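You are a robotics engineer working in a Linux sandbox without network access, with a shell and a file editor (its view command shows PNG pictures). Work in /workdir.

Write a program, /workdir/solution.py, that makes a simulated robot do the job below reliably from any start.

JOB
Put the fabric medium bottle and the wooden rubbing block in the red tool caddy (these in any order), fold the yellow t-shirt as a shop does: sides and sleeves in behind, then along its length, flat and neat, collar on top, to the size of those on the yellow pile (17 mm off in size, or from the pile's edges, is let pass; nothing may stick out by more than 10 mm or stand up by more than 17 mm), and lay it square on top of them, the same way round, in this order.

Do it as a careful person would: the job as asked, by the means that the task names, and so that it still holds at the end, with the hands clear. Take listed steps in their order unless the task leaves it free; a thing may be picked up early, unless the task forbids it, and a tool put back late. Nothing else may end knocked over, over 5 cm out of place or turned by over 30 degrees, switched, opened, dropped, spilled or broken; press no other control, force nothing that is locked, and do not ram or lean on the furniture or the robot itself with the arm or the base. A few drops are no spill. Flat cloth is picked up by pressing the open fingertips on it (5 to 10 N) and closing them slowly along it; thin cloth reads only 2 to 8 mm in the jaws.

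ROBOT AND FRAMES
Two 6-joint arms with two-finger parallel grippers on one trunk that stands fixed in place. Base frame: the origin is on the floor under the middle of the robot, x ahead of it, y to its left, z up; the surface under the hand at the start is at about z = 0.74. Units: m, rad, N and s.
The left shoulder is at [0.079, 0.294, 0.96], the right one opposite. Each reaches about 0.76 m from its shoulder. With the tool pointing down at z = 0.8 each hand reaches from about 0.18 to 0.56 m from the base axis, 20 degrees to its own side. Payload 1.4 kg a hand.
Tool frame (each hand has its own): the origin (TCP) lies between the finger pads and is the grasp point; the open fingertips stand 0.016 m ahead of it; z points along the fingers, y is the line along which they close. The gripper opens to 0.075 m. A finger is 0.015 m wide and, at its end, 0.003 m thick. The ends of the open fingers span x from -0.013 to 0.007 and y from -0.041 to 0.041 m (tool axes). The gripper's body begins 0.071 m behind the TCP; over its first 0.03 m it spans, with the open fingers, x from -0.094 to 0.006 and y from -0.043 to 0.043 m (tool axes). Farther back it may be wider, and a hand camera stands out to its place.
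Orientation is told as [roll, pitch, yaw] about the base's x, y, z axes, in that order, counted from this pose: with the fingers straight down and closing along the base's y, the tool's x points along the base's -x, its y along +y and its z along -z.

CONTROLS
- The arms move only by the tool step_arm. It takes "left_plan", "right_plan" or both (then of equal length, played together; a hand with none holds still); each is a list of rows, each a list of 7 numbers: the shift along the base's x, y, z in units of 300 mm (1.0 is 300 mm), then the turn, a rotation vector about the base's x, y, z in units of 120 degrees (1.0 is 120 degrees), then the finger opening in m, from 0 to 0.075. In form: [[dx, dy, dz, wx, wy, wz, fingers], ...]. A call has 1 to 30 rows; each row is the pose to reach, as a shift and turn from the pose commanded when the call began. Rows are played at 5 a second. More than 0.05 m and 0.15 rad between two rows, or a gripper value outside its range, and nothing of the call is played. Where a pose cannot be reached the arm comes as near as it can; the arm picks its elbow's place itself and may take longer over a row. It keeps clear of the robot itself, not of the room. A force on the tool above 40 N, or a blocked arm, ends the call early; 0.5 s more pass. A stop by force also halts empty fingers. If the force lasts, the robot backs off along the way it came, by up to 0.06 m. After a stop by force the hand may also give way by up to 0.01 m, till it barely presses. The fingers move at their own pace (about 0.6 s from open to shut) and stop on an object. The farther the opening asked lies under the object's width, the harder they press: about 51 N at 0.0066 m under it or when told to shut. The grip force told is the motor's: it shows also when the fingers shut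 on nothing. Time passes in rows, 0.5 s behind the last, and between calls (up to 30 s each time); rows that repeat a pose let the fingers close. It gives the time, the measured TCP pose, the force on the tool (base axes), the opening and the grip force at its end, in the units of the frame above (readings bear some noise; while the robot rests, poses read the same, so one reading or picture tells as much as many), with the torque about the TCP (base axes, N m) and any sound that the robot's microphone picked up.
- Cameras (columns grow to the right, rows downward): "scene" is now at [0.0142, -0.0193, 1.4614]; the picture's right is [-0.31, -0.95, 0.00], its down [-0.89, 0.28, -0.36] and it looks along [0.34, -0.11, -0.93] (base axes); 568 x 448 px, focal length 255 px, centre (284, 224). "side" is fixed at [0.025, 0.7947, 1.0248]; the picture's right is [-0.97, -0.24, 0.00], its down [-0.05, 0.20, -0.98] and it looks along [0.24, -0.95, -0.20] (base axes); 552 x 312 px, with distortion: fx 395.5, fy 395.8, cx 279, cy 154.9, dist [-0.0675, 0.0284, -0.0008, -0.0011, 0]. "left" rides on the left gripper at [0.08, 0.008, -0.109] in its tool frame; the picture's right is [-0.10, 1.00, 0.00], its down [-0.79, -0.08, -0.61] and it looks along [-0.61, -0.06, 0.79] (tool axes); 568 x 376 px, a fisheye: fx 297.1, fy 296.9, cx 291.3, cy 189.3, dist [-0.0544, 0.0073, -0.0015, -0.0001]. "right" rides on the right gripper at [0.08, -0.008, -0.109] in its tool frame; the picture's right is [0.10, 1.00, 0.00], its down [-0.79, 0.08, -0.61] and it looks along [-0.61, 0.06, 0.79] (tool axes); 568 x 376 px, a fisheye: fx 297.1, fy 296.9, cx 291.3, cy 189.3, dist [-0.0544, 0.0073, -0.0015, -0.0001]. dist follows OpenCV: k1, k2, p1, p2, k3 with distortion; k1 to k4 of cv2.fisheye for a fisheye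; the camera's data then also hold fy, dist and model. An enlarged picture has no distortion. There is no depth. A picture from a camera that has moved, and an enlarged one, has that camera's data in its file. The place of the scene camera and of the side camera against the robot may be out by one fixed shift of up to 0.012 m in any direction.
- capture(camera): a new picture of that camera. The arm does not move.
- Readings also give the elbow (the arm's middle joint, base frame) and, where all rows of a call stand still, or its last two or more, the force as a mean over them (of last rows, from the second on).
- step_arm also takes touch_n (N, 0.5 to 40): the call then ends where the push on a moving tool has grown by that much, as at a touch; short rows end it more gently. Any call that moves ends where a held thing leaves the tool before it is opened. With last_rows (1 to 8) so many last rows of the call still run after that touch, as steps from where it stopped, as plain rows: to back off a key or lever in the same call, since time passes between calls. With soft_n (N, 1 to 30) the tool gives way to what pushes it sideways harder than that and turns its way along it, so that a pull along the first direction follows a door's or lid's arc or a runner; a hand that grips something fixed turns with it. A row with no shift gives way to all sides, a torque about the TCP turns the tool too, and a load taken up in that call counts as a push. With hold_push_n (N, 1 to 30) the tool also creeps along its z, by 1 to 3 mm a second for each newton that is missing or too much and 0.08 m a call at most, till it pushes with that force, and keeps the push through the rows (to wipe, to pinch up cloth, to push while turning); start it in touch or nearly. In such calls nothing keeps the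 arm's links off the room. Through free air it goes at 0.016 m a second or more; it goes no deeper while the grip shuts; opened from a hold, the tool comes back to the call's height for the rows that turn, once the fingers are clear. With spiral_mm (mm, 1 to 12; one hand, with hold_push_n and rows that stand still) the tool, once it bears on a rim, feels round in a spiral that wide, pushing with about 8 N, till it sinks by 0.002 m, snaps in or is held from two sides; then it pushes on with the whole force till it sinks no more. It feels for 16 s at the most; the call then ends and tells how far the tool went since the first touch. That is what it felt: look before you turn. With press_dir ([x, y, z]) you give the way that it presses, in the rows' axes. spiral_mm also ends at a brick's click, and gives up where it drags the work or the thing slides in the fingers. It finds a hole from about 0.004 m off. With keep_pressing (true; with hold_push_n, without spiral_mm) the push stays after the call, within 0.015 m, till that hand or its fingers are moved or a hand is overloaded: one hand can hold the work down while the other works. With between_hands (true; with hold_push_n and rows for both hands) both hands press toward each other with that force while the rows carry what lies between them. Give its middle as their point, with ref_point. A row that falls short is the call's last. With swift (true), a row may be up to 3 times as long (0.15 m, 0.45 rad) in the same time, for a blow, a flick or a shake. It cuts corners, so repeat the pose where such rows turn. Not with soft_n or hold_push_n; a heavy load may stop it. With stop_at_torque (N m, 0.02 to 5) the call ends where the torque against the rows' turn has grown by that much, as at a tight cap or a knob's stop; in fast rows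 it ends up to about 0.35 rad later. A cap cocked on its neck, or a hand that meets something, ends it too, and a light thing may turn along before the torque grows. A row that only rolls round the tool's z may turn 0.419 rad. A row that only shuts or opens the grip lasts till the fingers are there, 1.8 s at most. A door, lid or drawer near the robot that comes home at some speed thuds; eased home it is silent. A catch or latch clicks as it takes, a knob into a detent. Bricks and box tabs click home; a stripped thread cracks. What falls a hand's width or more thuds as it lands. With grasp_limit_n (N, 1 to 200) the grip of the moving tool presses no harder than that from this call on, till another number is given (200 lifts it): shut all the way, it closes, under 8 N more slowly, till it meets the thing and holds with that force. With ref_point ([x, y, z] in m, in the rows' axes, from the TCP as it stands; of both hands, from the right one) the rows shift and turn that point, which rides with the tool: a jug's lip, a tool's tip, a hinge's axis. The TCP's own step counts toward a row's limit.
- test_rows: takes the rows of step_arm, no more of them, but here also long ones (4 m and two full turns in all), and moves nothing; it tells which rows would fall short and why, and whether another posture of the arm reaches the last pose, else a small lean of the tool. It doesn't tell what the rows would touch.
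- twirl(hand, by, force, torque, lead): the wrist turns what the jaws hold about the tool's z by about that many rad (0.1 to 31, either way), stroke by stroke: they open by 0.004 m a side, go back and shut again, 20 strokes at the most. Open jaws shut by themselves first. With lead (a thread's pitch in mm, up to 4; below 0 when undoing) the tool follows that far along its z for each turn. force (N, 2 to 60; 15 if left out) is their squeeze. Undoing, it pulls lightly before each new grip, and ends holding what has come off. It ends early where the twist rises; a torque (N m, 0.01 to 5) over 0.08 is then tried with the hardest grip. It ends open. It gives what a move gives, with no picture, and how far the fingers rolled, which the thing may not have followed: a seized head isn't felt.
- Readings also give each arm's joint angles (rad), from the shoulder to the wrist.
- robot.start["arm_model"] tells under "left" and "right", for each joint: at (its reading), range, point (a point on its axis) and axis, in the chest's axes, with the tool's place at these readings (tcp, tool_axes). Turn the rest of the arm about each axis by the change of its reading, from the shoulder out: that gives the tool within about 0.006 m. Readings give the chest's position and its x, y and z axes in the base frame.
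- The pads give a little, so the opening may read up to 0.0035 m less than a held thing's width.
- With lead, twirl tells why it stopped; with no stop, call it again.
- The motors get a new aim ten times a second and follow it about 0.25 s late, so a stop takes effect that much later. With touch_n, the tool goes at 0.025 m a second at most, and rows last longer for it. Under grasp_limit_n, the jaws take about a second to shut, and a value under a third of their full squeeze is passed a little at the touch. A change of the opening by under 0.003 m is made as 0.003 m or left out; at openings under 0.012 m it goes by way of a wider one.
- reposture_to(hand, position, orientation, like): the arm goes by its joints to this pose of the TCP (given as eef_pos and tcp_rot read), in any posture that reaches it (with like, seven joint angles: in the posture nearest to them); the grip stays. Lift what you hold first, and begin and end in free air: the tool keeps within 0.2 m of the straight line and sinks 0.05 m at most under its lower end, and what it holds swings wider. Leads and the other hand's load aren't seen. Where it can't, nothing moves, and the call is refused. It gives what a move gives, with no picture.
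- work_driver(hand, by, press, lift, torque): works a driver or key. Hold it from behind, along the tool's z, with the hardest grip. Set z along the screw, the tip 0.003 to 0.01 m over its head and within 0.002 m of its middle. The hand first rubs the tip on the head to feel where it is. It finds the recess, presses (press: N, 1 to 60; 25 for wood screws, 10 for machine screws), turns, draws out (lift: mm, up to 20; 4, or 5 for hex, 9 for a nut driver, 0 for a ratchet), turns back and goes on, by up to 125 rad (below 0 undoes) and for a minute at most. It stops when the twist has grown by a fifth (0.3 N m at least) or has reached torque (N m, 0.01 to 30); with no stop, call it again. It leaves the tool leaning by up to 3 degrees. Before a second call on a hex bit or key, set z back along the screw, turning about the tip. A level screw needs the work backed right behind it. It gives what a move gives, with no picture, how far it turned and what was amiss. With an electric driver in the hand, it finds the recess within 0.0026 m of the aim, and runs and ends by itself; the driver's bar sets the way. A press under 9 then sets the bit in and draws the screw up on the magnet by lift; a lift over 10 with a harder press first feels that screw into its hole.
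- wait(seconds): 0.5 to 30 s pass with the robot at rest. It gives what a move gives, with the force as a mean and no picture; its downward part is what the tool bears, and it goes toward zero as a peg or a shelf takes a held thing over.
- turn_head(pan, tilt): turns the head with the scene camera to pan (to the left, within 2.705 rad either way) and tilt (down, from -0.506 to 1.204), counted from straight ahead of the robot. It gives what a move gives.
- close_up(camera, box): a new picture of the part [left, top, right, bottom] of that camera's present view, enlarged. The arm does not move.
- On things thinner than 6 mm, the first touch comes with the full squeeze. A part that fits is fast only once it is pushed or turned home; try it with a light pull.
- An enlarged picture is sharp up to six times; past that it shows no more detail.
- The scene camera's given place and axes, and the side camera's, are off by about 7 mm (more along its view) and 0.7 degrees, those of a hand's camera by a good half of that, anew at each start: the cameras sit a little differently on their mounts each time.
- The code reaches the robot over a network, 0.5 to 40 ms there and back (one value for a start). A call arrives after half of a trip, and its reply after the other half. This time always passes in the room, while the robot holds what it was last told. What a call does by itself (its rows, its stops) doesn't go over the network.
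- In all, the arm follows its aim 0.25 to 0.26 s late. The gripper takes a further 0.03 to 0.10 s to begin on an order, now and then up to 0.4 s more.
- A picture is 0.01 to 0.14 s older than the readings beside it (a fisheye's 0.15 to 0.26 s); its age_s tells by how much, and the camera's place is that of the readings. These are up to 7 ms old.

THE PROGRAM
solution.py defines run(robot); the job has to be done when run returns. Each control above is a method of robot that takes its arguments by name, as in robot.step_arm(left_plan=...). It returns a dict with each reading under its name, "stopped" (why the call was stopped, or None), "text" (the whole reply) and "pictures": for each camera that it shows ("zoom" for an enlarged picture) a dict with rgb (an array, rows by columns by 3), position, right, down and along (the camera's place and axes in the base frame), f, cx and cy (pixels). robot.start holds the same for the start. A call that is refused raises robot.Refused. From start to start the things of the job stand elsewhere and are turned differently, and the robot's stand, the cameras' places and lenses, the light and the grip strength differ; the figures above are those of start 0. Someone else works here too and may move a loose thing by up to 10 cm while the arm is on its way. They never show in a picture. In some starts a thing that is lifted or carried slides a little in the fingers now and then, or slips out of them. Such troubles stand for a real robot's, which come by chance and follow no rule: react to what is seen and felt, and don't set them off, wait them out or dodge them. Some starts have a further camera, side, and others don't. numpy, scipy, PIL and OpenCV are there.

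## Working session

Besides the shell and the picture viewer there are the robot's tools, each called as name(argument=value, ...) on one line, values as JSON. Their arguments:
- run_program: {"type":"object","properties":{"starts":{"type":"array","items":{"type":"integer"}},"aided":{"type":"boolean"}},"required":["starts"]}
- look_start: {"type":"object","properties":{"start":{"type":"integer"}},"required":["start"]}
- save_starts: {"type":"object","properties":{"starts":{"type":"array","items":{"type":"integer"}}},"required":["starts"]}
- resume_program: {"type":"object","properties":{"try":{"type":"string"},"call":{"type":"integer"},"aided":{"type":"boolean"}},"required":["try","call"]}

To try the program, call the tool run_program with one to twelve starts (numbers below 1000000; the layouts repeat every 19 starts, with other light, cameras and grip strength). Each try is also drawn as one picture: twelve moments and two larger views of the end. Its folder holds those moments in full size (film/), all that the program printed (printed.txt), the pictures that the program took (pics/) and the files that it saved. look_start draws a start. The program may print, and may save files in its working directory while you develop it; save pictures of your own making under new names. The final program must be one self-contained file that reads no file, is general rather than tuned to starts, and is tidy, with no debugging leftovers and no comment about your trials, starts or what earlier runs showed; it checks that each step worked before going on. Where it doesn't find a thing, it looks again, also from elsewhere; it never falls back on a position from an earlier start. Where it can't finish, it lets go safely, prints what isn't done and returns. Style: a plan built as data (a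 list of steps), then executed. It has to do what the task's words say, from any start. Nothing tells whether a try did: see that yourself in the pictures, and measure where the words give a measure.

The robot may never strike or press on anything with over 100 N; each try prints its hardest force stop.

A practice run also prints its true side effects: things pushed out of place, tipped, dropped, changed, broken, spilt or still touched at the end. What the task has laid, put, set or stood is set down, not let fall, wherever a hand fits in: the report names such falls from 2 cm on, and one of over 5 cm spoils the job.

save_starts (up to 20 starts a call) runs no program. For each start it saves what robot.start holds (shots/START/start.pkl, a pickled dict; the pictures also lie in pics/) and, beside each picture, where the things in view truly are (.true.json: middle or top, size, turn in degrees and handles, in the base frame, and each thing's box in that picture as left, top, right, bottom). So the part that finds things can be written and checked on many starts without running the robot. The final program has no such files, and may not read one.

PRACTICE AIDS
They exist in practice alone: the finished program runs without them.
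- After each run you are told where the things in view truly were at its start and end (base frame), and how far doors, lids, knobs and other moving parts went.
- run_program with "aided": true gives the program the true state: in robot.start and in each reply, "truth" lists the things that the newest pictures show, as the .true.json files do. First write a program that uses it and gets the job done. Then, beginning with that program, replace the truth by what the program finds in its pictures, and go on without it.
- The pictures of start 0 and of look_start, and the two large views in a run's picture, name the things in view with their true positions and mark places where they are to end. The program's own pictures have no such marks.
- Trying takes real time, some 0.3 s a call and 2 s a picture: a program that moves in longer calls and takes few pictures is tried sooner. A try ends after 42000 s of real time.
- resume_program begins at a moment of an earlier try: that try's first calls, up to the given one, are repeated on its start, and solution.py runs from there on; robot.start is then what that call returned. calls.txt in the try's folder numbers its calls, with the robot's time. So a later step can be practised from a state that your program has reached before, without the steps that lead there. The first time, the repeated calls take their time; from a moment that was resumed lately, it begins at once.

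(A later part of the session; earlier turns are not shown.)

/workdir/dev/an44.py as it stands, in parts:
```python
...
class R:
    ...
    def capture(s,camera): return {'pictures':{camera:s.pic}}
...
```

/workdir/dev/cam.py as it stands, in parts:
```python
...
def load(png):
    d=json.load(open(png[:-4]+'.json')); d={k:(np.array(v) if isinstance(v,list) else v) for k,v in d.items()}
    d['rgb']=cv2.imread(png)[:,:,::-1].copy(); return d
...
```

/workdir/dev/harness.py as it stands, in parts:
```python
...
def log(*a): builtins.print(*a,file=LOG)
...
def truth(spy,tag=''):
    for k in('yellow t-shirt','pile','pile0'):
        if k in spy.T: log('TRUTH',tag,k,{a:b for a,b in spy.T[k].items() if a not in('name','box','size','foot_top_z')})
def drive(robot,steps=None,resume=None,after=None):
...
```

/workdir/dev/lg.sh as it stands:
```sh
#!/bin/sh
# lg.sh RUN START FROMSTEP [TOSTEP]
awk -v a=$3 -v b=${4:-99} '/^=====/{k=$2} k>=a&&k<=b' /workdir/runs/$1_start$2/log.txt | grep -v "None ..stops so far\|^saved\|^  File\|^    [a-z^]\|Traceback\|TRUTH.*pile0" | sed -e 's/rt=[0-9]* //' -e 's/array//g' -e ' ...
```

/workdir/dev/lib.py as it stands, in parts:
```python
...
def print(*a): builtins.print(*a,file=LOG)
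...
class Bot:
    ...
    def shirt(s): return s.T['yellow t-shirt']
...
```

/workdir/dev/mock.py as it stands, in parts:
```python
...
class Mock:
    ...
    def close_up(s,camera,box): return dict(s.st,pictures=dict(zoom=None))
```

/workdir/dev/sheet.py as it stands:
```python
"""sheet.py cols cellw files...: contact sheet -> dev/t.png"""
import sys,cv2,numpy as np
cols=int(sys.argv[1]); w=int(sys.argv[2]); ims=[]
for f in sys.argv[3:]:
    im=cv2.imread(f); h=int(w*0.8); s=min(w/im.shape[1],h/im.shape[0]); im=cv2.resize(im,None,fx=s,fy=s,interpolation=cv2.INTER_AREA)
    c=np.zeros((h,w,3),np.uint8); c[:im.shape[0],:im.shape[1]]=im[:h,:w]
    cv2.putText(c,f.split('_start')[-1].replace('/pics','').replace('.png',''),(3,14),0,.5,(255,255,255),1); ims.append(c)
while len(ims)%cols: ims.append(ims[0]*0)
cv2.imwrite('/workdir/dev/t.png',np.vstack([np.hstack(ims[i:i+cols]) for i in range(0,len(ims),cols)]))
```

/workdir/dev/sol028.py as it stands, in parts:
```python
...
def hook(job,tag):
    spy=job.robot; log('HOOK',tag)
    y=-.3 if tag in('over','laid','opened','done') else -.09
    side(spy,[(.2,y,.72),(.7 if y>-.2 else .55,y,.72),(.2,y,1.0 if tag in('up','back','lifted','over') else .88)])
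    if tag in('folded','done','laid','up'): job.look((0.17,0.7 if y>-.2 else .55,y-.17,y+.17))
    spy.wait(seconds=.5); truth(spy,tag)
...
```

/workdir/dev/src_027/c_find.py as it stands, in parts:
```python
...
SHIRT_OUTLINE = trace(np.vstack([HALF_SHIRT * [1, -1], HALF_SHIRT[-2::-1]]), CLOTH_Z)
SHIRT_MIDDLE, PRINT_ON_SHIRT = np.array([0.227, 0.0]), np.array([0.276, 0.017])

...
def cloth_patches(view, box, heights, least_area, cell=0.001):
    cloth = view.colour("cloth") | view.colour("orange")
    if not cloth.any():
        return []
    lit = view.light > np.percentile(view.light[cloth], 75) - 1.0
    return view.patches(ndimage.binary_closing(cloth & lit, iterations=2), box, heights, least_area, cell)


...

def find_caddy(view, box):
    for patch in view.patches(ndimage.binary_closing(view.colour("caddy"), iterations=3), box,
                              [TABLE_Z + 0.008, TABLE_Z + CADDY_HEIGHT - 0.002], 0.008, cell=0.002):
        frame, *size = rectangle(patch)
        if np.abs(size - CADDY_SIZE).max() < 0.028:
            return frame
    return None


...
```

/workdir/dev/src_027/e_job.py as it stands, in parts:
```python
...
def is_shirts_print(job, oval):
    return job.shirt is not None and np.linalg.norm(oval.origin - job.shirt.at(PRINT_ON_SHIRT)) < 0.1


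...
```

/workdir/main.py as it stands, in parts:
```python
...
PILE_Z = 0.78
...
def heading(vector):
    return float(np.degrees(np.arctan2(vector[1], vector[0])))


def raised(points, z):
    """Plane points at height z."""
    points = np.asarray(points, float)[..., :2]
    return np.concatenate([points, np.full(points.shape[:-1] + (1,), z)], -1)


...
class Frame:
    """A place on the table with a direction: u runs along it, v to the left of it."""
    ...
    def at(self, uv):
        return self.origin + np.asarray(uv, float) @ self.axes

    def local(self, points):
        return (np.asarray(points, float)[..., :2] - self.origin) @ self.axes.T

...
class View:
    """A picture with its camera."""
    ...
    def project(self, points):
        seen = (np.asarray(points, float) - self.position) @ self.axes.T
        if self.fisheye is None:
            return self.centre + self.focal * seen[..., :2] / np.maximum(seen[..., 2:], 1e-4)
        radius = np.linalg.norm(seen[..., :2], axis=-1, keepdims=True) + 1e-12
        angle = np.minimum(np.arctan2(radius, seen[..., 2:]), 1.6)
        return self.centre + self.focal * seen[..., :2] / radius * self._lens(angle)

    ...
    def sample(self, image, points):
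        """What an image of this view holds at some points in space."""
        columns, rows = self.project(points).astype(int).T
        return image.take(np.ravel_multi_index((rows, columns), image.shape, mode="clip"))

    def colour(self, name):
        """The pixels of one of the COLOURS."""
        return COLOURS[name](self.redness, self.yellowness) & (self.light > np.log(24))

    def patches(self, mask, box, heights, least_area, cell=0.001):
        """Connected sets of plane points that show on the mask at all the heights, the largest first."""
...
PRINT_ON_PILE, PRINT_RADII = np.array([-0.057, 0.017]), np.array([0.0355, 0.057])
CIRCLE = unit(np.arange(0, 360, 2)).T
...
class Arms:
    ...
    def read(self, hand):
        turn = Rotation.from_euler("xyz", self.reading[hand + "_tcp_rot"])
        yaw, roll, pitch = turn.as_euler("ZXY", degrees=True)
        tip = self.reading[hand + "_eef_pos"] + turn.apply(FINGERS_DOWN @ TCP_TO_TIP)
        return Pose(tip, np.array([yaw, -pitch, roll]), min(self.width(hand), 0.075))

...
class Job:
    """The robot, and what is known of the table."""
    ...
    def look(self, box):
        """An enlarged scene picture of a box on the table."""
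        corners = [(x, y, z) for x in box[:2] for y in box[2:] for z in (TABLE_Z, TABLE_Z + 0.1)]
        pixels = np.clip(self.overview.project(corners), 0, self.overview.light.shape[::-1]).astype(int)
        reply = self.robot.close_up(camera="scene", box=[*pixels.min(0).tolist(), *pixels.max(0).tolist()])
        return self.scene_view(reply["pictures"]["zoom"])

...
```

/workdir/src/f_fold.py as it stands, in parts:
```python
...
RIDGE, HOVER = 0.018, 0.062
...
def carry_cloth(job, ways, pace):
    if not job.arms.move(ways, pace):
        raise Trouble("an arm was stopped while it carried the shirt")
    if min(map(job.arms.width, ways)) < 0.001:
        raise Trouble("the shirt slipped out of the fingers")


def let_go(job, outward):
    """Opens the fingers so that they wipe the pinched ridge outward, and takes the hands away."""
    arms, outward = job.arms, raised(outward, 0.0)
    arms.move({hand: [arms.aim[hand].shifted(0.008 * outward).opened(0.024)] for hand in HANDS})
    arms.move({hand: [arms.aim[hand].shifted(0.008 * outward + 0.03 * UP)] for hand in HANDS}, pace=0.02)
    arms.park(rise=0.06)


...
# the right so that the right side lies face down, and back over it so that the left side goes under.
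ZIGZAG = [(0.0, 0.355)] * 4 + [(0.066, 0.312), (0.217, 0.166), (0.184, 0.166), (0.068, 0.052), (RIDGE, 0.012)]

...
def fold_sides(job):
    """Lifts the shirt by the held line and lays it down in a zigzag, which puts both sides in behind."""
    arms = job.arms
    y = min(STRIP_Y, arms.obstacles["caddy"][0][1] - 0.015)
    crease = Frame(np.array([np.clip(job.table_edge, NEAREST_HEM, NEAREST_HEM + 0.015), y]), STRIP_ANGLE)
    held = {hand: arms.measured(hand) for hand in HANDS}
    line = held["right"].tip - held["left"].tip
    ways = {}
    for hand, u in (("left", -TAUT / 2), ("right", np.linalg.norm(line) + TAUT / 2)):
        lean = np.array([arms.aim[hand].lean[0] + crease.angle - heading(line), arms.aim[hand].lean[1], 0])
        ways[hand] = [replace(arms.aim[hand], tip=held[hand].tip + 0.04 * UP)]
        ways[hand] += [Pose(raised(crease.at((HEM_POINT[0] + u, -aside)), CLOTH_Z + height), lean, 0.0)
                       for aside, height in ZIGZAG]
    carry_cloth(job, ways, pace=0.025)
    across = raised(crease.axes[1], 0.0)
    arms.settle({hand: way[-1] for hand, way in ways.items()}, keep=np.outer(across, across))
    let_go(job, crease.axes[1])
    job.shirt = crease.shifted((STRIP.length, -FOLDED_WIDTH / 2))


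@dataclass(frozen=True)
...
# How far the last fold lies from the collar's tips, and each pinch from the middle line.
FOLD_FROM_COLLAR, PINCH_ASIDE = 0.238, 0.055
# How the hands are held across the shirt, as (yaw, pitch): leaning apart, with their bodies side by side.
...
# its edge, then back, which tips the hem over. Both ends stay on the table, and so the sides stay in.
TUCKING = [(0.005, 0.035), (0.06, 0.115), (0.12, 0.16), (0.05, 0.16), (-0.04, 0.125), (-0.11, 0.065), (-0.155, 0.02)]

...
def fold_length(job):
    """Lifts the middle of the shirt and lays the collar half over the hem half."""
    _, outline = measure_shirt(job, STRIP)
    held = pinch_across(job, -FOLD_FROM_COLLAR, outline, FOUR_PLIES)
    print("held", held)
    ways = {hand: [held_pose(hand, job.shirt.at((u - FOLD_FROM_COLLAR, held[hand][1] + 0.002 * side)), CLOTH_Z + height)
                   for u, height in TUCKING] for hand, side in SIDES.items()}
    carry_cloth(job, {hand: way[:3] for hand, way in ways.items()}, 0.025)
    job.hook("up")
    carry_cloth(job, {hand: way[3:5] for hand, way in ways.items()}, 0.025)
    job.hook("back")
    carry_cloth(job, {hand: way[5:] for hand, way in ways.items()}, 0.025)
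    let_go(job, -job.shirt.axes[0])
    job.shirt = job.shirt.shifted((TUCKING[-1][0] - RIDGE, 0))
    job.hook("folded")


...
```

View /workdir/dev/t.png

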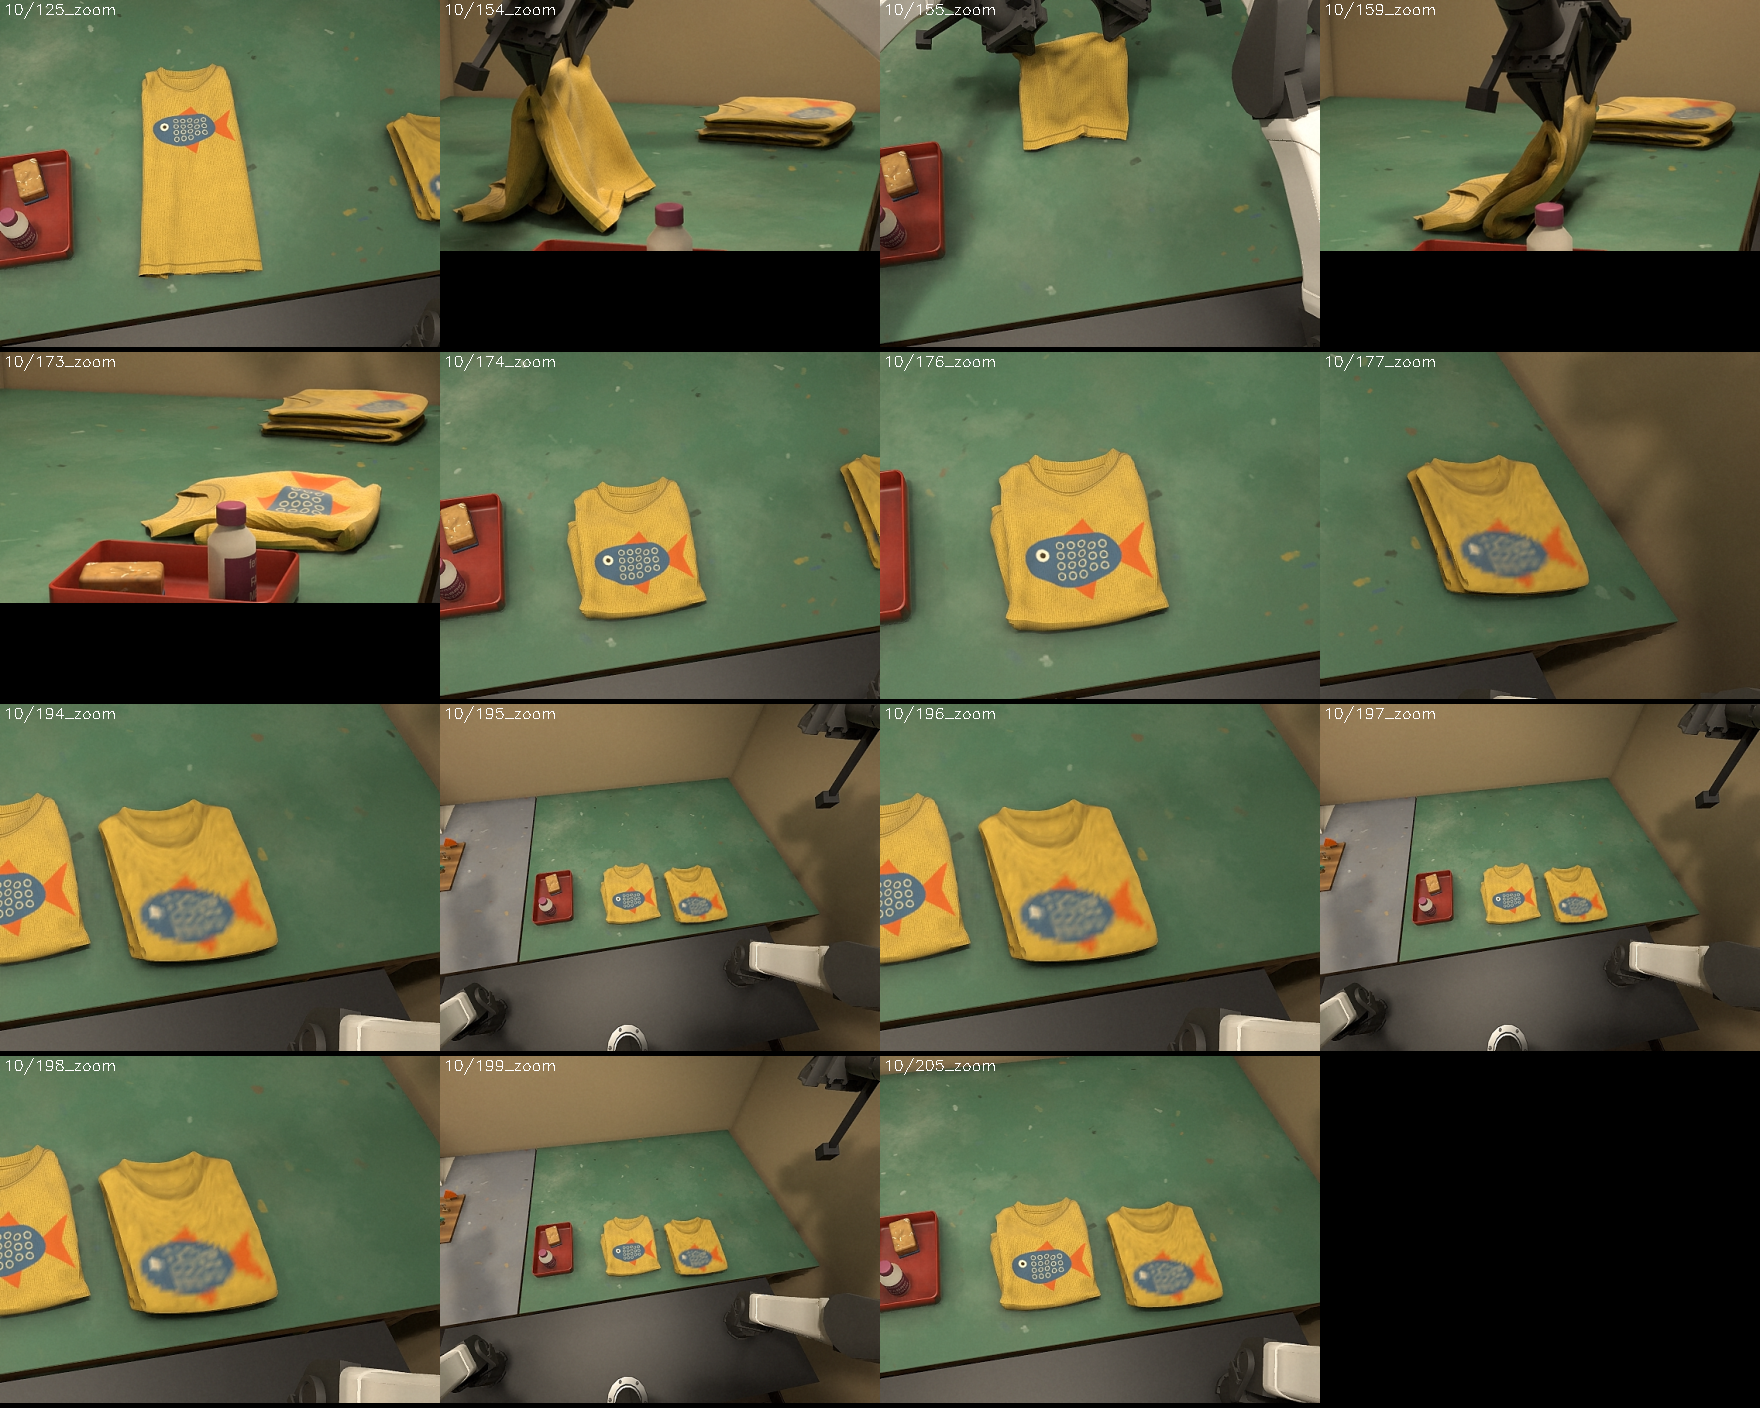

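```bash
cd /workdir; cat > dev/t_print.py <<'E'
import sys; sys.path[:0]=['/workdir/dev','/workdir']
from cam import load
from main import *
for f in sys.argv[1:]:
    v=View(load(f)); box=(.15,.55,-.5,-.11); z=PILE_Z
    cloth = v.colour("cloth") | v.colour("orange")
    for oval in v.patches(ndimage.binary_closing(v.colour("print"), iterations=2), box, [z], 0.001):
        spreads, axes = np.linalg.eigh(np.cov(oval.T))
        frame = Frame(oval.mean(0), (heading(axes[:, 0]) + 90) % 180 - 90)
        around = raised(frame.at(CIRCLE * (PRINT_RADII + 0.008)), z)
        print(f[-13:],len(oval),frame,4*np.sqrt(spreads),v.sample(cloth, around).mean())
    im=load(f)['rgb'].copy(); m=v.colour('print'); im2=im.copy(); im2[m]=(255,0,255); im2[cloth]=(255,255,0)
    cv2.imwrite('dev/t.png',np.hstack([im,im2])[...,::-1])
E
python3 dev/t_print.py runs/029_start10/pics/195_zoom.png runs/029_start10/pics/194_zoom.png
```

```text
/195_zoom.png 116822 Frame(origin=array([ 0.31738792, -0.31086977]), angle=-55.73903477125873) [0.39413994 0.43512018] 0.6611111111111111
/194_zoom.png 100305 Frame(origin=array([ 0.34451097, -0.30898501]), angle=-29.845171263010627) [0.35938049 0.41672593] 0.7611111111111111
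/194_zoom.png 13203 Frame(origin=array([ 0.16651231, -0.30603408]), angle=-0.018694992381142583) [0.03910474 0.44891038] 0.03888888888888889
```

View /workdir/dev/t.png

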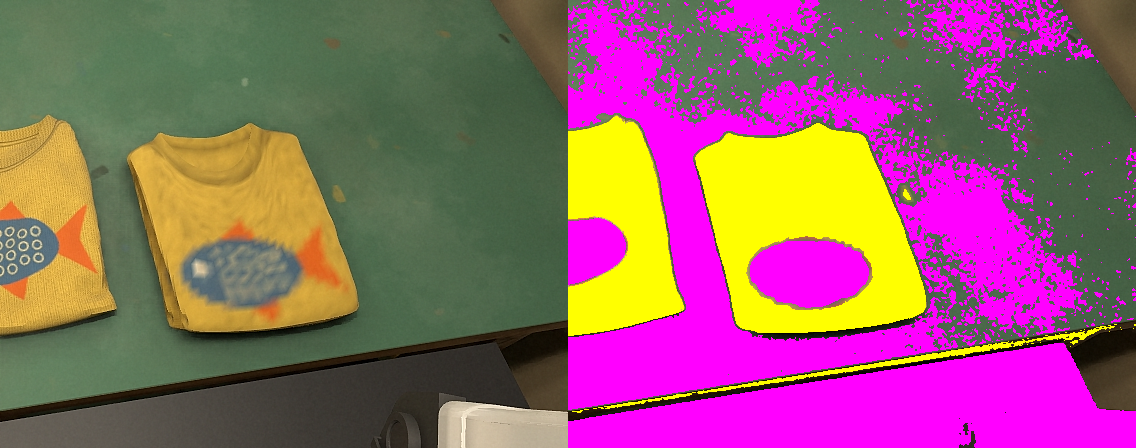

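```bash
cd /workdir; python3 - <<'E'
s=open('src/c_find.py').read()
a=s.index('    cloth = view.colour("cloth") | view.colour("orange")\n    for oval in'); b=s.index('def find_caddy')
s=s[:a]+'''    on_cloth = ndimage.binary_fill_holes(view.colour("cloth") | view.colour("orange"))
    for oval in view.patches(ndimage.binary_closing(view.colour("print") & on_cloth, iterations=2), box, [z], 0.004):
        spreads, axes = np.linalg.eigh(np.cov(oval.T))
        if 2 * np.sqrt(spreads[1]) < 1.3 * PRINT_RADII[1]:
            yield Frame(oval.mean(0), (heading(axes[:, 0]) + 90) % 180 - 90)


'''+s[b:]
s=s.replace("SHIRT_MIDDLE, PRINT_ON_SHIRT = np.array([0.227, 0.0]), np.array([0.276, 0.017])","SHIRT_MIDDLE, PRINT_ON_SHIRT = np.array([0.227, 0.0]), np.array([0.276, 0.017])")
open('src/c_find.py','w').write(s)
s=open('src/e_job.py').read()
s=s.replace('''    return job.shirt is not None and np.linalg.norm(oval.origin - job.shirt.at(PRINT_ON_SHIRT)) < 0.1
''','''    return job.shirt is not None and abs(job.shirt.local(oval.origin)[1]) < 0.12
''')
open('src/e_job.py','w').write(s)
s=open('src/f_fold.py').read()
s=s.replace("TUCKING = [(0.005, 0.035), (0.06, 0.115), (0.12, 0.16), (0.05, 0.16), (-0.04, 0.125), (-0.11, 0.065), (-0.155, 0.02)]","TUCKING = [(0.005, 0.035), (0.06, 0.115), (0.12, 0.16), (0.07, 0.171), (-0.06, 0.171), (-0.115, 0.125), (-0.152, 0.06), (-0.165, 0.02)]")
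s=s.replace('''    carry_cloth(job, {hand: way[:3] for hand, way in ways.items()}, 0.025)
    job.hook("up")
    carry_cloth(job, {hand: way[3:5] for hand, way in ways.items()}, 0.025)
    job.hook("back")
    carry_cloth(job, {hand: way[5:] for hand, way in ways.items()}, 0.025)
''','''    carry_cloth(job, {hand: way[:6] for hand, way in ways.items()}, 0.03)
    job.hook("back")
    carry_cloth(job, {hand: way[6:] for hand, way in ways.items()}, 0.025)
''')
open('src/f_fold.py','w').write(s)
E
sh dev/build.sh
```

```text
(no output)
```

resume_program(try="027_start10", call=102, aided=true)

```text
start 10: the program ran to its end; ended at 232 s after 107 calls; force stops 0; side effects: tee pile was pushed out of place; picture: runs/030_start10/film.png
truly, at the start (base frame, m): fabric medium bottle middle [0.328, 0.014, 0.79], turned -85.0 degrees; tool caddy top [0.398, 0.195, 0.744], turned -90.0 degrees; wooden rubbing block middle [0.43, 0.013, 0.757], turned -71.0 degrees; yellow t-shirt middle [0.474, -0.19, 0.742], its own corners (two of the hem, then the upper outer ends) [[0.243, -0.023, 0.742], [0.243, -0.356, 0.742], [0.589, -0.442, 0.743], [0.589, 0.062, 0.743]], the middle of its top edge [0.677, -0.19, 0.742], 100% lying open; red tool caddy middle [0.398, 0.195, 0.76], turned -90.0 degrees; folded yellow t-shirt middle [0.368, -0.542, 0.771], turned -95.0 degrees; folded yellow t-shirt middle [0.378, -0.544, 0.75], turned -98.0 degrees
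truly, at the end (base frame, m): fabric medium bottle middle [0.347, 0.208, 0.794], turned -63.0 degrees; tool caddy top [0.398, 0.195, 0.744], turned -90.0 degrees; wooden rubbing block middle [0.448, 0.199, 0.761], turned -77.0 degrees; yellow t-shirt middle [0.28, -0.278, 0.779], its own corners (two of the hem, then the upper outer ends) [[0.191, -0.121, 0.653], [0.343, -0.166, 0.751], [0.255, -0.421, 0.741], [0.291, -0.323, 0.784]], the middle of its top edge [0.386, -0.334, 0.783], 36% lying open; red tool caddy middle [0.398, 0.195, 0.76], turned -90.0 degrees
```

```bash
cd /workdir; ls -t runs | head -1; R=$(ls -t runs | head -1); python3 dev/sheet.py 4 440 $(ls runs/$R/pics/*zoom.png | tail -n +2); W=330 dev/lg.sh ${R%_*} 10 6 | grep "TRUTH.*yellow\|held\|misses\|grip<\|measure\|see_pile\|HOOK\|Trouble\|carry\|TEST\|!" | grep -v "last seen"| cut -c1-330
```

```text
030_start10
 > measure_shirt (Frame(origin=([ 0.6812, -0.1099]), angle=np.float64(-4.908102992878023)), np.float64(0.18356272821405387))
misses {'left': ([-0.0009, -0.0047, 0. ]), 'right': ([0.0024, 0.0012, 0. ])}
misses {'left': ([0.0013, 0.0009, 0. ]), 'right': ([-0.0003, -0.0002, 0. ])}
held {'left': ([-0.2336, 0.0517]), 'right': ([-0.2334, -0.0528])}
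#125 t=140.4 grip<pinch n=1 L p=[ 0.4529 -0.0385 0.7497] e=[ 1 -5 6] lean=[-98 37 3] F=[-3.6, 2.2, 7.9] w=0.0066 g=31.5
#125 t=140.4 grip<pinch n=1 R p=[ 0.4441 -0.1426 0.7487] e=[4 3 6] lean=[78 37 -3] F=[-5.9, -2.2, 9.6] w=0.0039 g=56.6
HOOK back
#127 t=144.9 move<carry_cloth n=19 L p=[ 0.3287 -0.0241 0.8642] e=[-5 2 -4] lean=[-99 38 -1] F=[5.6, -3.9, -0.6] w=0.0066 g=31.6
#127 t=144.9 move<carry_cloth n=19 R p=[ 0.319 -0.1348 0.8684] e=[-6 0 0] lean=[79 36 1] F=[3.9, 0.4, 0.4] w=0.0039 g=56.1
TRUTH back yellow t-shirt {'centre': [0.364, -0.074, 0.788], 'corners': [[0.322, 0.028, 0.805], [0.309, -0.166, 0.859], [0.479, -0.167, 0.748], [0.471, 0.011, 0.747]], 'top_z': 0.878, 'own_corners': [[0.413, 0.021, 0.745], [0.399, -0.107, 0.742], [0.392, -0.054, 0.75], [0.409, -0.115, 0.763]], 'lies_open': 0.24, 'neck': [0.48, -
#132 t=147.6 move<carry_cloth n=5 L p=[ 0.2798 -0.0214 0.7645] e=[-5 1 1] lean=[-99 38 0] F=[0.4, 0.9, 3.3] w=0.0066 g=31.7
#132 t=147.6 move<carry_cloth n=5 R p=[ 0.2685 -0.1303 0.7643] e=[-6 0 1] lean=[79 36 1] F=[0.2, -0.7, 3.0] w=0.0039 g=55.8
HOOK folded
TRUTH folded yellow t-shirt {'centre': [0.344, -0.072, 0.754], 'corners': [[0.253, -0.166, 0.756], [0.466, -0.171, 0.748], [0.469, 0.006, 0.75], [0.256, 0.019, 0.749]], 'top_z': 0.785, 'own_corners': [[0.413, 0.021, 0.751], [0.398, -0.109, 0.741], [0.392, -0.052, 0.751], [0.399, -0.115, 0.766]], 'lies_open': 0.31, 'neck': [0.47,
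 > measure_shirt (Frame(origin=([ 0.4806, -0.0837]), angle=np.float64(-4.748587916207095)), np.float64(0.20458841287890855))
 > see_pile Frame(origin=([ 0.3687, -0.5453]), angle=np.float64(-5.578709921657128))
 > see_pile Frame(origin=([ 0.3354, -0.305 ]), angle=np.float64(-2.3280713674060287))
 > measure_shirt (Frame(origin=([ 0.4803, -0.0836]), angle=np.float64(-4.696284517757292)), np.float64(0.2049165903108137))
misses {'left': ([ 0.0018, -0.0021, 0. ]), 'right': ([0.0018, 0.002 , 0. ])}
#173 t=193.6 grip<pinch n=1 L p=[ 0.4256 -0.0301 0.7478] e=[-1 -4 6] lean=[-98 35 4] F=[-1.0, 1.4, 7.8] w=0.0054 g=11.6
#173 t=193.6 grip<pinch n=1 R p=[ 0.4158 -0.1305 0.7457] e=[-3 2 6] lean=[78 32 -3] F=[-0.9, -1.3, 9.0] w=0.0 g=44.4
misses {'left': ([ 0.0018, -0.0021, 0. ]), 'right': ([0.0034, 0.0021, 0. ])}
held {'left': ([-0.0588, 0.0486]), 'right': ([-0.0545, -0.0502])}
HOOK pinched
#182 t=205.7 grip<pinch n=1 R p=[ 0.4219 -0.1291 0.7478] e=[3 3 6] lean=[78 33 -3] F=[-2.9, -0.9, 7.1] w=0.0036 g=15.7
TRUTH pinched yellow t-shirt {'centre': [0.353, -0.073, 0.752], 'corners': [[0.26, -0.166, 0.758], [0.458, -0.16, 0.754], [0.454, -0.005, 0.744], [0.266, 0.019, 0.752]], 'top_z': 0.787, 'own_corners': [[0.422, 0.015, 0.747], [0.393, -0.101, 0.741], [0.399, -0.054, 0.75], [0.407, -0.114, 0.75]], 'lies_open': 0.27, 'neck': [0.46, 
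HOOK lifted
#186 t=209.8 move<carry_cloth n=12 L p=[ 0.3185 -0.0239 0.9725] e=[ 2 -5 0] lean=[-99 39 1] F=[0.8, -0.5, -2.6] w=0.0054 g=10.7
#186 t=209.8 move<carry_cloth n=12 R p=[ 0.3161 -0.1192 0.9747] e=[4 3 2] lean=[79 37 -1] F=[1.0, -0.7, -3.4] w=0.0033 g=14.9
TRUTH lifted yellow t-shirt {'centre': [0.32, -0.076, 0.848], 'corners': [[0.276, 0.013, 0.778], [0.286, -0.187, 0.825], [0.382, -0.156, 0.744], [0.416, 0.028, 0.753]], 'top_z': 0.985, 'own_corners': [[0.422, 0.017, 0.752], [0.398, -0.103, 0.741], [0.324, -0.185, 0.828], [0.334, -0.094, 0.901]], 'lies_open': 0.19, 'neck': [0.338
HOOK over
#190 t=215.0 move<carry_cloth n=17 L p=[ 0.2063 -0.2465 0.9391] e=[ 1 3 -1] lean=[-98 41 -3] F=[2.1, -5.6, 2.5] w=0.0054 g=10.2
#190 t=215.0 move<carry_cloth n=17 R p=[ 0.2044 -0.3474 0.9425] e=[-1 5 3] lean=[77 25 3] F=[-2.1, 2.3, -3.0] w=0.0033 g=15.5
TRUTH over yellow t-shirt {'centre': [0.217, -0.271, 0.826], 'corners': [[0.177, -0.397, 0.793], [0.199, -0.417, 0.798], [0.359, -0.195, 0.749], [0.192, -0.107, 0.66]], 'top_z': 0.956, 'own_corners': [[0.192, -0.107, 0.66], [0.342, -0.165, 0.751], [0.199, -0.417, 0.798], [0.222, -0.316, 0.863]], 'lies_open': 0.24, 'neck': [0.225
#194 t=219.2 move<carry_cloth n=12 L p=[ 0.365 -0.2541 0.8047] e=[-5 2 3] lean=[-98 44 5] F=[-3.8, 4.4, 2.1] w=0.0054 g=10.9
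#194 t=219.2 move<carry_cloth n=12 R p=[ 0.365 -0.3575 0.8055] e=[-5 1 3] lean=[79 36 1] F=[-4.1, 3.2, 1.9] w=0.0033 g=15.4
HOOK laid
TRUTH laid yellow t-shirt {'centre': [0.281, -0.278, 0.78], 'corners': [[0.185, -0.124, 0.665], [0.243, -0.427, 0.749], [0.401, -0.385, 0.795], [0.327, -0.149, 0.75]], 'top_z': 0.825, 'own_corners': [[0.187, -0.125, 0.653], [0.343, -0.166, 0.751], [0.255, -0.421, 0.741], [0.292, -0.324, 0.786]], 'lies_open': 0.34, 'neck': [0.384
HOOK opened
TRUTH opened yellow t-shirt {'centre': [0.281, -0.278, 0.779], 'corners': [[0.187, -0.121, 0.664], [0.243, -0.427, 0.75], [0.432, -0.379, 0.792], [0.327, -0.149, 0.75]], 'top_z': 0.824, 'own_corners': [[0.189, -0.122, 0.653], [0.343, -0.166, 0.751], [0.255, -0.421, 0.741], [0.293, -0.324, 0.785]], 'lies_open': 0.37, 'neck': [0.3
HOOK done
TRUTH done yellow t-shirt {'centre': [0.28, -0.278, 0.779], 'corners': [[0.188, -0.12, 0.664], [0.243, -0.426, 0.75], [0.426, -0.375, 0.8], [0.326, -0.149, 0.75]], 'top_z': 0.824, 'own_corners': [[0.191, -0.121, 0.653], [0.343, -0.166, 0.751], [0.255, -0.421, 0.741], [0.291, -0.323, 0.784]], 'lies_open': 0.36, 'neck': [0.386, -0
```

View /workdir/dev/t.png

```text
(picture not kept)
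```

```bash
cd /workdir; python3 - <<'E'
s=open('src/f_fold.py').read()
s=s.replace("ZIGZAG = [(0.0, 0.355)] * 4 + [(0.066, 0.312), (0.217, 0.166), (0.184, 0.166), (0.068, 0.052), (RIDGE, 0.012)]",
"ZIGZAG = [(0.0, 0.355)] * 4 + [(0.066, 0.312), (0.217, 0.166), (0.184, 0.166), (0.095, 0.052), (0.06, 0.026), (RIDGE, 0.012)]\nTRAILING = {\"left\": -30, \"right\": 0}")
s=s.replace('''                       for aside, height in ZIGZAG]
    carry_cloth(job, ways, pace=0.025)
''','''                       for aside, height in ZIGZAG]
        ways[hand][-3:] = [replace(pose, lean=lean + (0, 0, TRAILING[hand])) for pose in ways[hand][-3:]]
    carry_cloth(job, {hand: way[:5] for hand, way in ways.items()}, pace=0.025)
    job.hook("hung")
    carry_cloth(job, {hand: way[5:7] for hand, way in ways.items()}, pace=0.025)
    job.hook("reversal")
    carry_cloth(job, {hand: way[7:] for hand, way in ways.items()}, pace=0.025)
''')
s=s.replace('''    let_go(job, crease.axes[1])
''','''    job.hook("draped")
    let_go(job, crease.axes[1])
''')
s=s.replace("FOLD_FROM_COLLAR, PINCH_ASIDE = 0.238, 0.055","FOLD_FROM_COLLAR, PINCH_ASIDE = 0.229, 0.055")
a=s.index("TUCKING = "); b=s.index("\n",a)
s=s[:a]+"TUCKING = [(0.005, 0.035), (0.06, 0.115), (0.135, 0.162), (0.06, 0.152), (-0.1, 0.15), (-0.14, 0.1), (-0.165, 0.04), (-0.19, 0.016)]"+s[b:]
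s=s.replace('''    carry_cloth(job, {hand: way[:6] for hand, way in ways.items()}, 0.03)
    job.hook("back")
    carry_cloth(job, {hand: way[6:] for hand, way in ways.items()}, 0.025)
''','''    carry_cloth(job, {hand: way[:6] for hand, way in ways.items()}, 0.03)
    job.hook("back")
    carry_cloth(job, {hand: way[6:] for hand, way in ways.items()}, 0.025)
''')
open('src/f_fold.py','w').write(s)
E
cat > dev/sol031.py <<'E'
import sys; sys.path.insert(0,'/workdir/dev')
from harness import *
def side(spy,pts):
    if 'sv' not in spy.__dict__:
        try: spy.sv=M.View(spy.capture(camera='side')['pictures']['side'])
        except spy.Refused: spy.sv=None
    if spy.sv is None: return
    px=spy.sv.project(np.array(pts)); lo=np.maximum(px.min(0),0).astype(int); hi=np.minimum(px.max(0),(552,312)).astype(int)
    spy.close_up(camera='side',box=[*lo.tolist(),*hi.tolist()])
def hook(job,tag):
    spy=job.robot; log('HOOK',tag); n0=spy.n
    y=-.3 if tag in('over','laid','opened','done') else -.09
    if tag not in('hung','draped'): side(spy,[(.2,y,.72),(.7 if tag=='reversal' else .55,y,.72),(.2,y,1.0 if tag in('up','back','lifted','over','reversal') else .88)])
    if tag in('folded','done','laid','reversal','hung','draped'): job.look((0.17,0.72 if y>-.2 else .55,y-.19,y+.17))
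    if tag in('reversal',): spy.capture(camera='left')
    if tag in('pinched',): spy.capture(camera='left'); spy.capture(camera='right')
    spy.wait(seconds=.5); truth(spy,tag)
M.Job.hook=hook
def run(robot):
    drive(robot,steps=range(9))
E
sh dev/build.sh; cp dev/sol031.py solution.py; python3 dev/dry.py 2 4 2>&1 | cut -c1-150
```

```text
== 2 (0.293, -0.29, 0.425, -0.682, 3)
  take_hem        t=10 cpu=0.2 {'slackL': 0.023, 'slackR': 0.095, 'gap': 0.093, 'room': 0.001, 'turn': 0} [ 0.285 -0.181  0.755] [ 0.42 -0.42  1.28] [
  take_shoulder   t=8 cpu=0.1 {'slackL': 0.09, 'slackR': 0.022, 'gap': 0.025, 'room': 0.001, 'turn': 0} [ 0.285 -0.181  0.755] [ 0.649 -0.181  0.742] 
  fold_sides      t=19 cpu=2.2 {'slackL': 0.027, 'slackR': 0.022, 'gap': 0.003, 'room': 0.0, 'turn': 0}
  fold_length     t=22 cpu=0.9 {'slackL': 0.022, 'slackR': 0.023, 'gap': 0.03, 'room': 0.0, 'turn': 0}
  fetch_pile      t=16 cpu=0.3 {'slackL': 0.171, 'slackR': 0.022, 'gap': 0.373, 'room': 0.024, 'turn': 0} [ 0.345 -0.306] -5
  lay_on_pile     t=25 cpu=1.0 {'slackL': 0.006, 'slackR': 0.096, 'gap': 0.018, 'room': 0.0, 'turn': 0} [ 0.345 -0.306] -5
  return_pile     t=16 cpu=0.3 {'slackL': 0.171, 'slackR': 0.018, 'gap': 0.373, 'room': 0.042, 'turn': 0} [ 0.425 -0.682] 3
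== 4 (0.343, -0.14, 0.444, -0.469, -2)
  take_hem        t=10 cpu=0.5 {'slackL': 0.022, 'slackR': 0.095, 'gap': 0.236, 'room': 0.007, 'turn': 0} [0.239 0.013 0.751] [ 0.42 -0.42  1.28] [  0
  take_shoulder   t=9 cpu=0.2 {'slackL': 0.205, 'slackR': 0.025, 'gap': 0.026, 'room': 0.009, 'turn': 0} [0.239 0.013 0.751] [0.603 0.013 0.744] [  0.
  fold_sides      t=17 cpu=1.2 {'slackL': 0.023, 'slackR': 0.022, 'gap': 0.004, 'room': 0.001, 'turn': 0}
  fold_length     t=22 cpu=0.7 {'slackL': 0.022, 'slackR': 0.022, 'gap': 0.043, 'room': 0.0, 'turn': 0}
  fetch_pile      t=14 cpu=0.2 {'slackL': 0.172, 'slackR': 0.054, 'gap': 0.376, 'room': 0.085, 'turn': 0} [ 0.358 -0.301] -5
  lay_on_pile     t=25 cpu=0.9 {'slackL': 0.004, 'slackR': 0.096, 'gap': 0.022, 'room': 0.019, 'turn': 0} [ 0.358 -0.301] -5
  return_pile     t=14 cpu=0.3 {'slackL': 0.172, 'slackR': 0.042, 'gap': 0.376, 'room': 0.103, 'turn': 0} [ 0.444 -0.469] -2
```

run_program(starts=[1,2,4,10,13,18], aided=true)

```text
start 1: the program ran to its end; ended at 244 s after 226 calls; force stops 0; side effects: tee pile was pushed out of place; picture: runs/031_start1/film.png
truly, at the start (base frame, m): fabric medium bottle middle [0.267, 0.031, 0.79], turned -107.0 degrees; tool caddy top [0.398, 0.195, 0.744], turned -90.0 degrees; wooden rubbing block middle [0.437, 0.059, 0.757], turned -46.0 degrees; yellow t-shirt middle [0.474, -0.19, 0.742], its own corners (two of the hem, then the upper outer ends) [[0.243, -0.023, 0.742], [0.243, -0.356, 0.742], [0.589, -0.442, 0.743], [0.589, 0.062, 0.743]], the middle of its top edge [0.677, -0.19, 0.742], 100% lying open; red tool caddy middle [0.398, 0.195, 0.76], turned -90.0 degrees
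truly, at the end (base frame, m): fabric medium bottle middle [0.356, 0.208, 0.794], turned -79.0 degrees; tool caddy top [0.398, 0.195, 0.744], turned -90.0 degrees; wooden rubbing block middle [0.45, 0.193, 0.761], turned -78.0 degrees; yellow t-shirt middle [0.308, -0.321, 0.793], its own corners (two of the hem, then the upper outer ends) [[0.352, -0.233, 0.781], [0.382, -0.364, 0.793], [0.348, -0.313, 0.783], [0.321, -0.355, 0.807]], the middle of its top edge [0.375, -0.333, 0.783], 29% lying open; red tool caddy middle [0.398, 0.195, 0.76], turned -90.0 degrees

start 2: the program ran to its end; ended at 225 s after 199 calls; force stops 0; side effects: tee pile was pushed out of place; picture: runs/031_start2/film.png
truly, at the start (base frame, m): fabric medium bottle middle [0.3, -0.044, 0.79], turned -109.0 degrees; tool caddy top [0.448, 0.095, 0.744], turned -90.0 degrees; wooden rubbing block middle [0.458, -0.025, 0.757], turned -112.0 degrees; yellow t-shirt middle [0.524, -0.29, 0.742], its own corners (two of the hem, then the upper outer ends) [[0.293, -0.123, 0.742], [0.293, -0.456, 0.742], [0.639, -0.542, 0.743], [0.639, -0.038, 0.743]], the middle of its top edge [0.727, -0.29, 0.742], 100% lying open; red tool caddy middle [0.448, 0.095, 0.76], turned -90.0 degrees
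truly, at the end (base frame, m): fabric medium bottle middle [0.416, 0.118, 0.794], turned -81.0 degrees; tool caddy top [0.448, 0.095, 0.744], turned -90.0 degrees; wooden rubbing block middle [0.495, 0.119, 0.761], turned -78.0 degrees; yellow t-shirt middle [0.288, -0.287, 0.777], its own corners (two of the hem, then the upper outer ends) [[0.217, -0.221, 0.594], [0.268, -0.162, 0.753], [0.296, -0.306, 0.782], [0.323, -0.335, 0.792]], the middle of its top edge [0.363, -0.326, 0.783], 26% lying open; title plaque middle [0.568, 0.575, 0.767], turned -90.0 degrees

start 4: the program ran to its end; ended at 254 s after 257 calls; force stops 0; side effects: tee pile was pushed out of place; picture: runs/031_start4/film.png
truly, at the start (base frame, m): fabric medium bottle middle [0.442, 0.109, 0.79], turned -67.0 degrees; tool caddy top [0.498, 0.245, 0.744], turned -90.0 degrees; wooden rubbing block middle [0.563, 0.14, 0.757], turned -83.0 degrees; yellow t-shirt middle [0.574, -0.14, 0.742], its own corners (two of the hem, then the upper outer ends) [[0.343, 0.027, 0.742], [0.343, -0.306, 0.742], [0.689, -0.392, 0.743], [0.689, 0.113, 0.743]], the middle of its top edge [0.777, -0.14, 0.742], 100% lying open; red tool caddy middle [0.498, 0.245, 0.76], turned -90.0 degrees
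truly, at the end (base frame, m): fabric medium bottle middle [0.455, 0.262, 0.794], turned -56.0 degrees; tool caddy top [0.498, 0.245, 0.744], turned -90.0 degrees; wooden rubbing block middle [0.532, 0.258, 0.761], turned -75.0 degrees; yellow t-shirt middle [0.301, -0.299, 0.737], its own corners (two of the hem, then the upper outer ends) [[0.245, -0.189, 0.54], [0.242, -0.395, 0.554], [0.276, -0.344, 0.783], [0.324, -0.3, 0.782]], the middle of its top edge [0.392, -0.315, 0.783], 27% lying open; red tool caddy middle [0.498, 0.245, 0.76], turned -90.0 degrees

start 10: the program ran to its end; ended at 223 s after 208 calls; force stops 0; side effects: tee pile was pushed out of place; picture: runs/031_start10/film.png
truly, at the start (base frame, m): fabric medium bottle middle [0.328, 0.014, 0.79], turned -85.0 degrees; tool caddy top [0.398, 0.195, 0.744], turned -90.0 degrees; wooden rubbing block middle [0.43, 0.013, 0.757], turned -71.0 degrees; yellow t-shirt middle [0.474, -0.19, 0.742], its own corners (two of the hem, then the upper outer ends) [[0.243, -0.023, 0.742], [0.243, -0.356, 0.742], [0.589, -0.442, 0.743], [0.589, 0.062, 0.743]], the middle of its top edge [0.677, -0.19, 0.742], 100% lying open; red tool caddy middle [0.398, 0.195, 0.76], turned -90.0 degrees; folded yellow t-shirt middle [0.368, -0.542, 0.771], turned -95.0 degrees; folded yellow t-shirt middle [0.378, -0.544, 0.75], turned -98.0 degrees
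truly, at the end (base frame, m): fabric medium bottle middle [0.355, 0.208, 0.794], turned -62.0 degrees; tool caddy top [0.398, 0.195, 0.744], turned -90.0 degrees; wooden rubbing block middle [0.434, 0.196, 0.761], turned -77.0 degrees; yellow t-shirt middle [0.285, -0.281, 0.786], its own corners (two of the hem, then the upper outer ends) [[0.246, -0.18, 0.742], [0.333, -0.188, 0.744], [0.283, -0.368, 0.782], [0.322, -0.33, 0.783]], the middle of its top edge [0.367, -0.319, 0.783], 31% lying open

start 13: the program ran to its end; ended at 251 s after 237 calls; force stops 0; side effects: tee pile was pushed out of place; picture: runs/031_start13/film.png
truly, at the start (base frame, m): fabric medium bottle middle [0.375, 0.123, 0.79], turned -67.0 degrees; tool caddy top [0.498, 0.245, 0.744], turned -90.0 degrees; wooden rubbing block middle [0.545, 0.115, 0.757], turned -69.0 degrees; yellow t-shirt middle [0.574, -0.14, 0.742], its own corners (two of the hem, then the upper outer ends) [[0.343, 0.027, 0.742], [0.343, -0.306, 0.742], [0.689, -0.392, 0.743], [0.689, 0.112, 0.743]], the middle of its top edge [0.777, -0.14, 0.742], 100% lying open; red tool caddy middle [0.498, 0.245, 0.76], turned -90.0 degrees
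truly, at the end (base frame, m): fabric medium bottle middle [0.463, 0.265, 0.794], turned -55.0 degrees; tool caddy top [0.498, 0.245, 0.744], turned -90.0 degrees; wooden rubbing block middle [0.549, 0.265, 0.761], turned -81.0 degrees; yellow t-shirt middle [0.294, -0.296, 0.733], its own corners (two of the hem, then the upper outer ends) [[0.275, -0.211, 0.557], [0.245, -0.37, 0.542], [0.263, -0.373, 0.73], [0.317, -0.314, 0.782]], the middle of its top edge [0.371, -0.303, 0.785], 26% lying open; red tool caddy middle [0.498, 0.245, 0.76], turned -90.0 degrees

start 18: the program ran to its end; ended at 248 s after 244 calls; force stops 0; side effects: tee pile was pushed out of place; picture: runs/031_start18/film.png
truly, at the start (base frame, m): fabric medium bottle middle [0.271, 0.187, 0.79], turned -87.0 degrees; tool caddy top [0.348, 0.295, 0.744], turned -90.0 degrees; wooden rubbing block middle [0.315, 0.126, 0.757], turned -94.0 degrees; yellow t-shirt middle [0.424, -0.09, 0.742], its own corners (two of the hem, then the upper outer ends) [[0.193, 0.077, 0.742], [0.193, -0.256, 0.742], [0.539, -0.342, 0.743], [0.539, 0.162, 0.743]], the middle of its top edge [0.627, -0.09, 0.742], 100% lying open; red tool caddy middle [0.348, 0.295, 0.76], turned -90.0 degrees
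truly, at the end (base frame, m): fabric medium bottle middle [0.296, 0.308, 0.794], turned -36.0 degrees; tool caddy top [0.348, 0.295, 0.744], turned -90.0 degrees; wooden rubbing block middle [0.379, 0.307, 0.761], turned -76.0 degrees; yellow t-shirt middle [0.295, -0.282, 0.787], its own corners (two of the hem, then the upper outer ends) [[0.244, -0.182, 0.742], [0.326, -0.179, 0.758], [0.315, -0.322, 0.782], [0.338, -0.346, 0.786]], the middle of its top edge [0.383, -0.321, 0.783], 31% lying open; red tool caddy middle [0.348, 0.295, 0.76], turned -90.0 degrees
```

```bash
cd /workdir; ls -t runs | head -1; cat > dev/hk.py <<'E'
"""hk.py RUN starts tag[,tag] kinds cols cellw : sheet of the pictures taken in hooks. kinds: s(ide) t(op) l r"""
import sys,glob,json,re,os
run,starts,tags,kinds,cols,w=sys.argv[1:7]
out=[]
for s in starts.split(','):
    d=f'/workdir/runs/{run}_start{s}'
    pics=sorted(f for f in glob.glob(d+'/pics/*.png') if not f.split('/')[-1].startswith('000'))
    ev=[];tag=None
    for l in open(d+'/log.txt'):
        if l.startswith('HOOK'): tag=l.split()[1]
        m=re.search(r" (capture|close_up) \{'camera': '(\w+)'",l)
        if m: ev.append((tag,m.group(1),m.group(2)))
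        if " wait {" in l: tag=None
    pics=pics[len(pics)-len(ev):]
    for t in tags.split(','):
        for k in kinds:
            want={'s':('close_up','side'),'t':('close_up','scene'),'l':('capture','left'),'r':('capture','right')}[k]
            out+=[p for p,e in zip(pics,ev) if e==(t,*want)][-1:]
os.system(f'python3 /workdir/dev/sheet.py {cols} {w} '+' '.join(out))
E
R=$(ls -t runs | head -1); R=${R%_*}; python3 dev/hk.py $R 1,2,4,10,13,18 reversal stl 6 330
```

```text
031_start13
```

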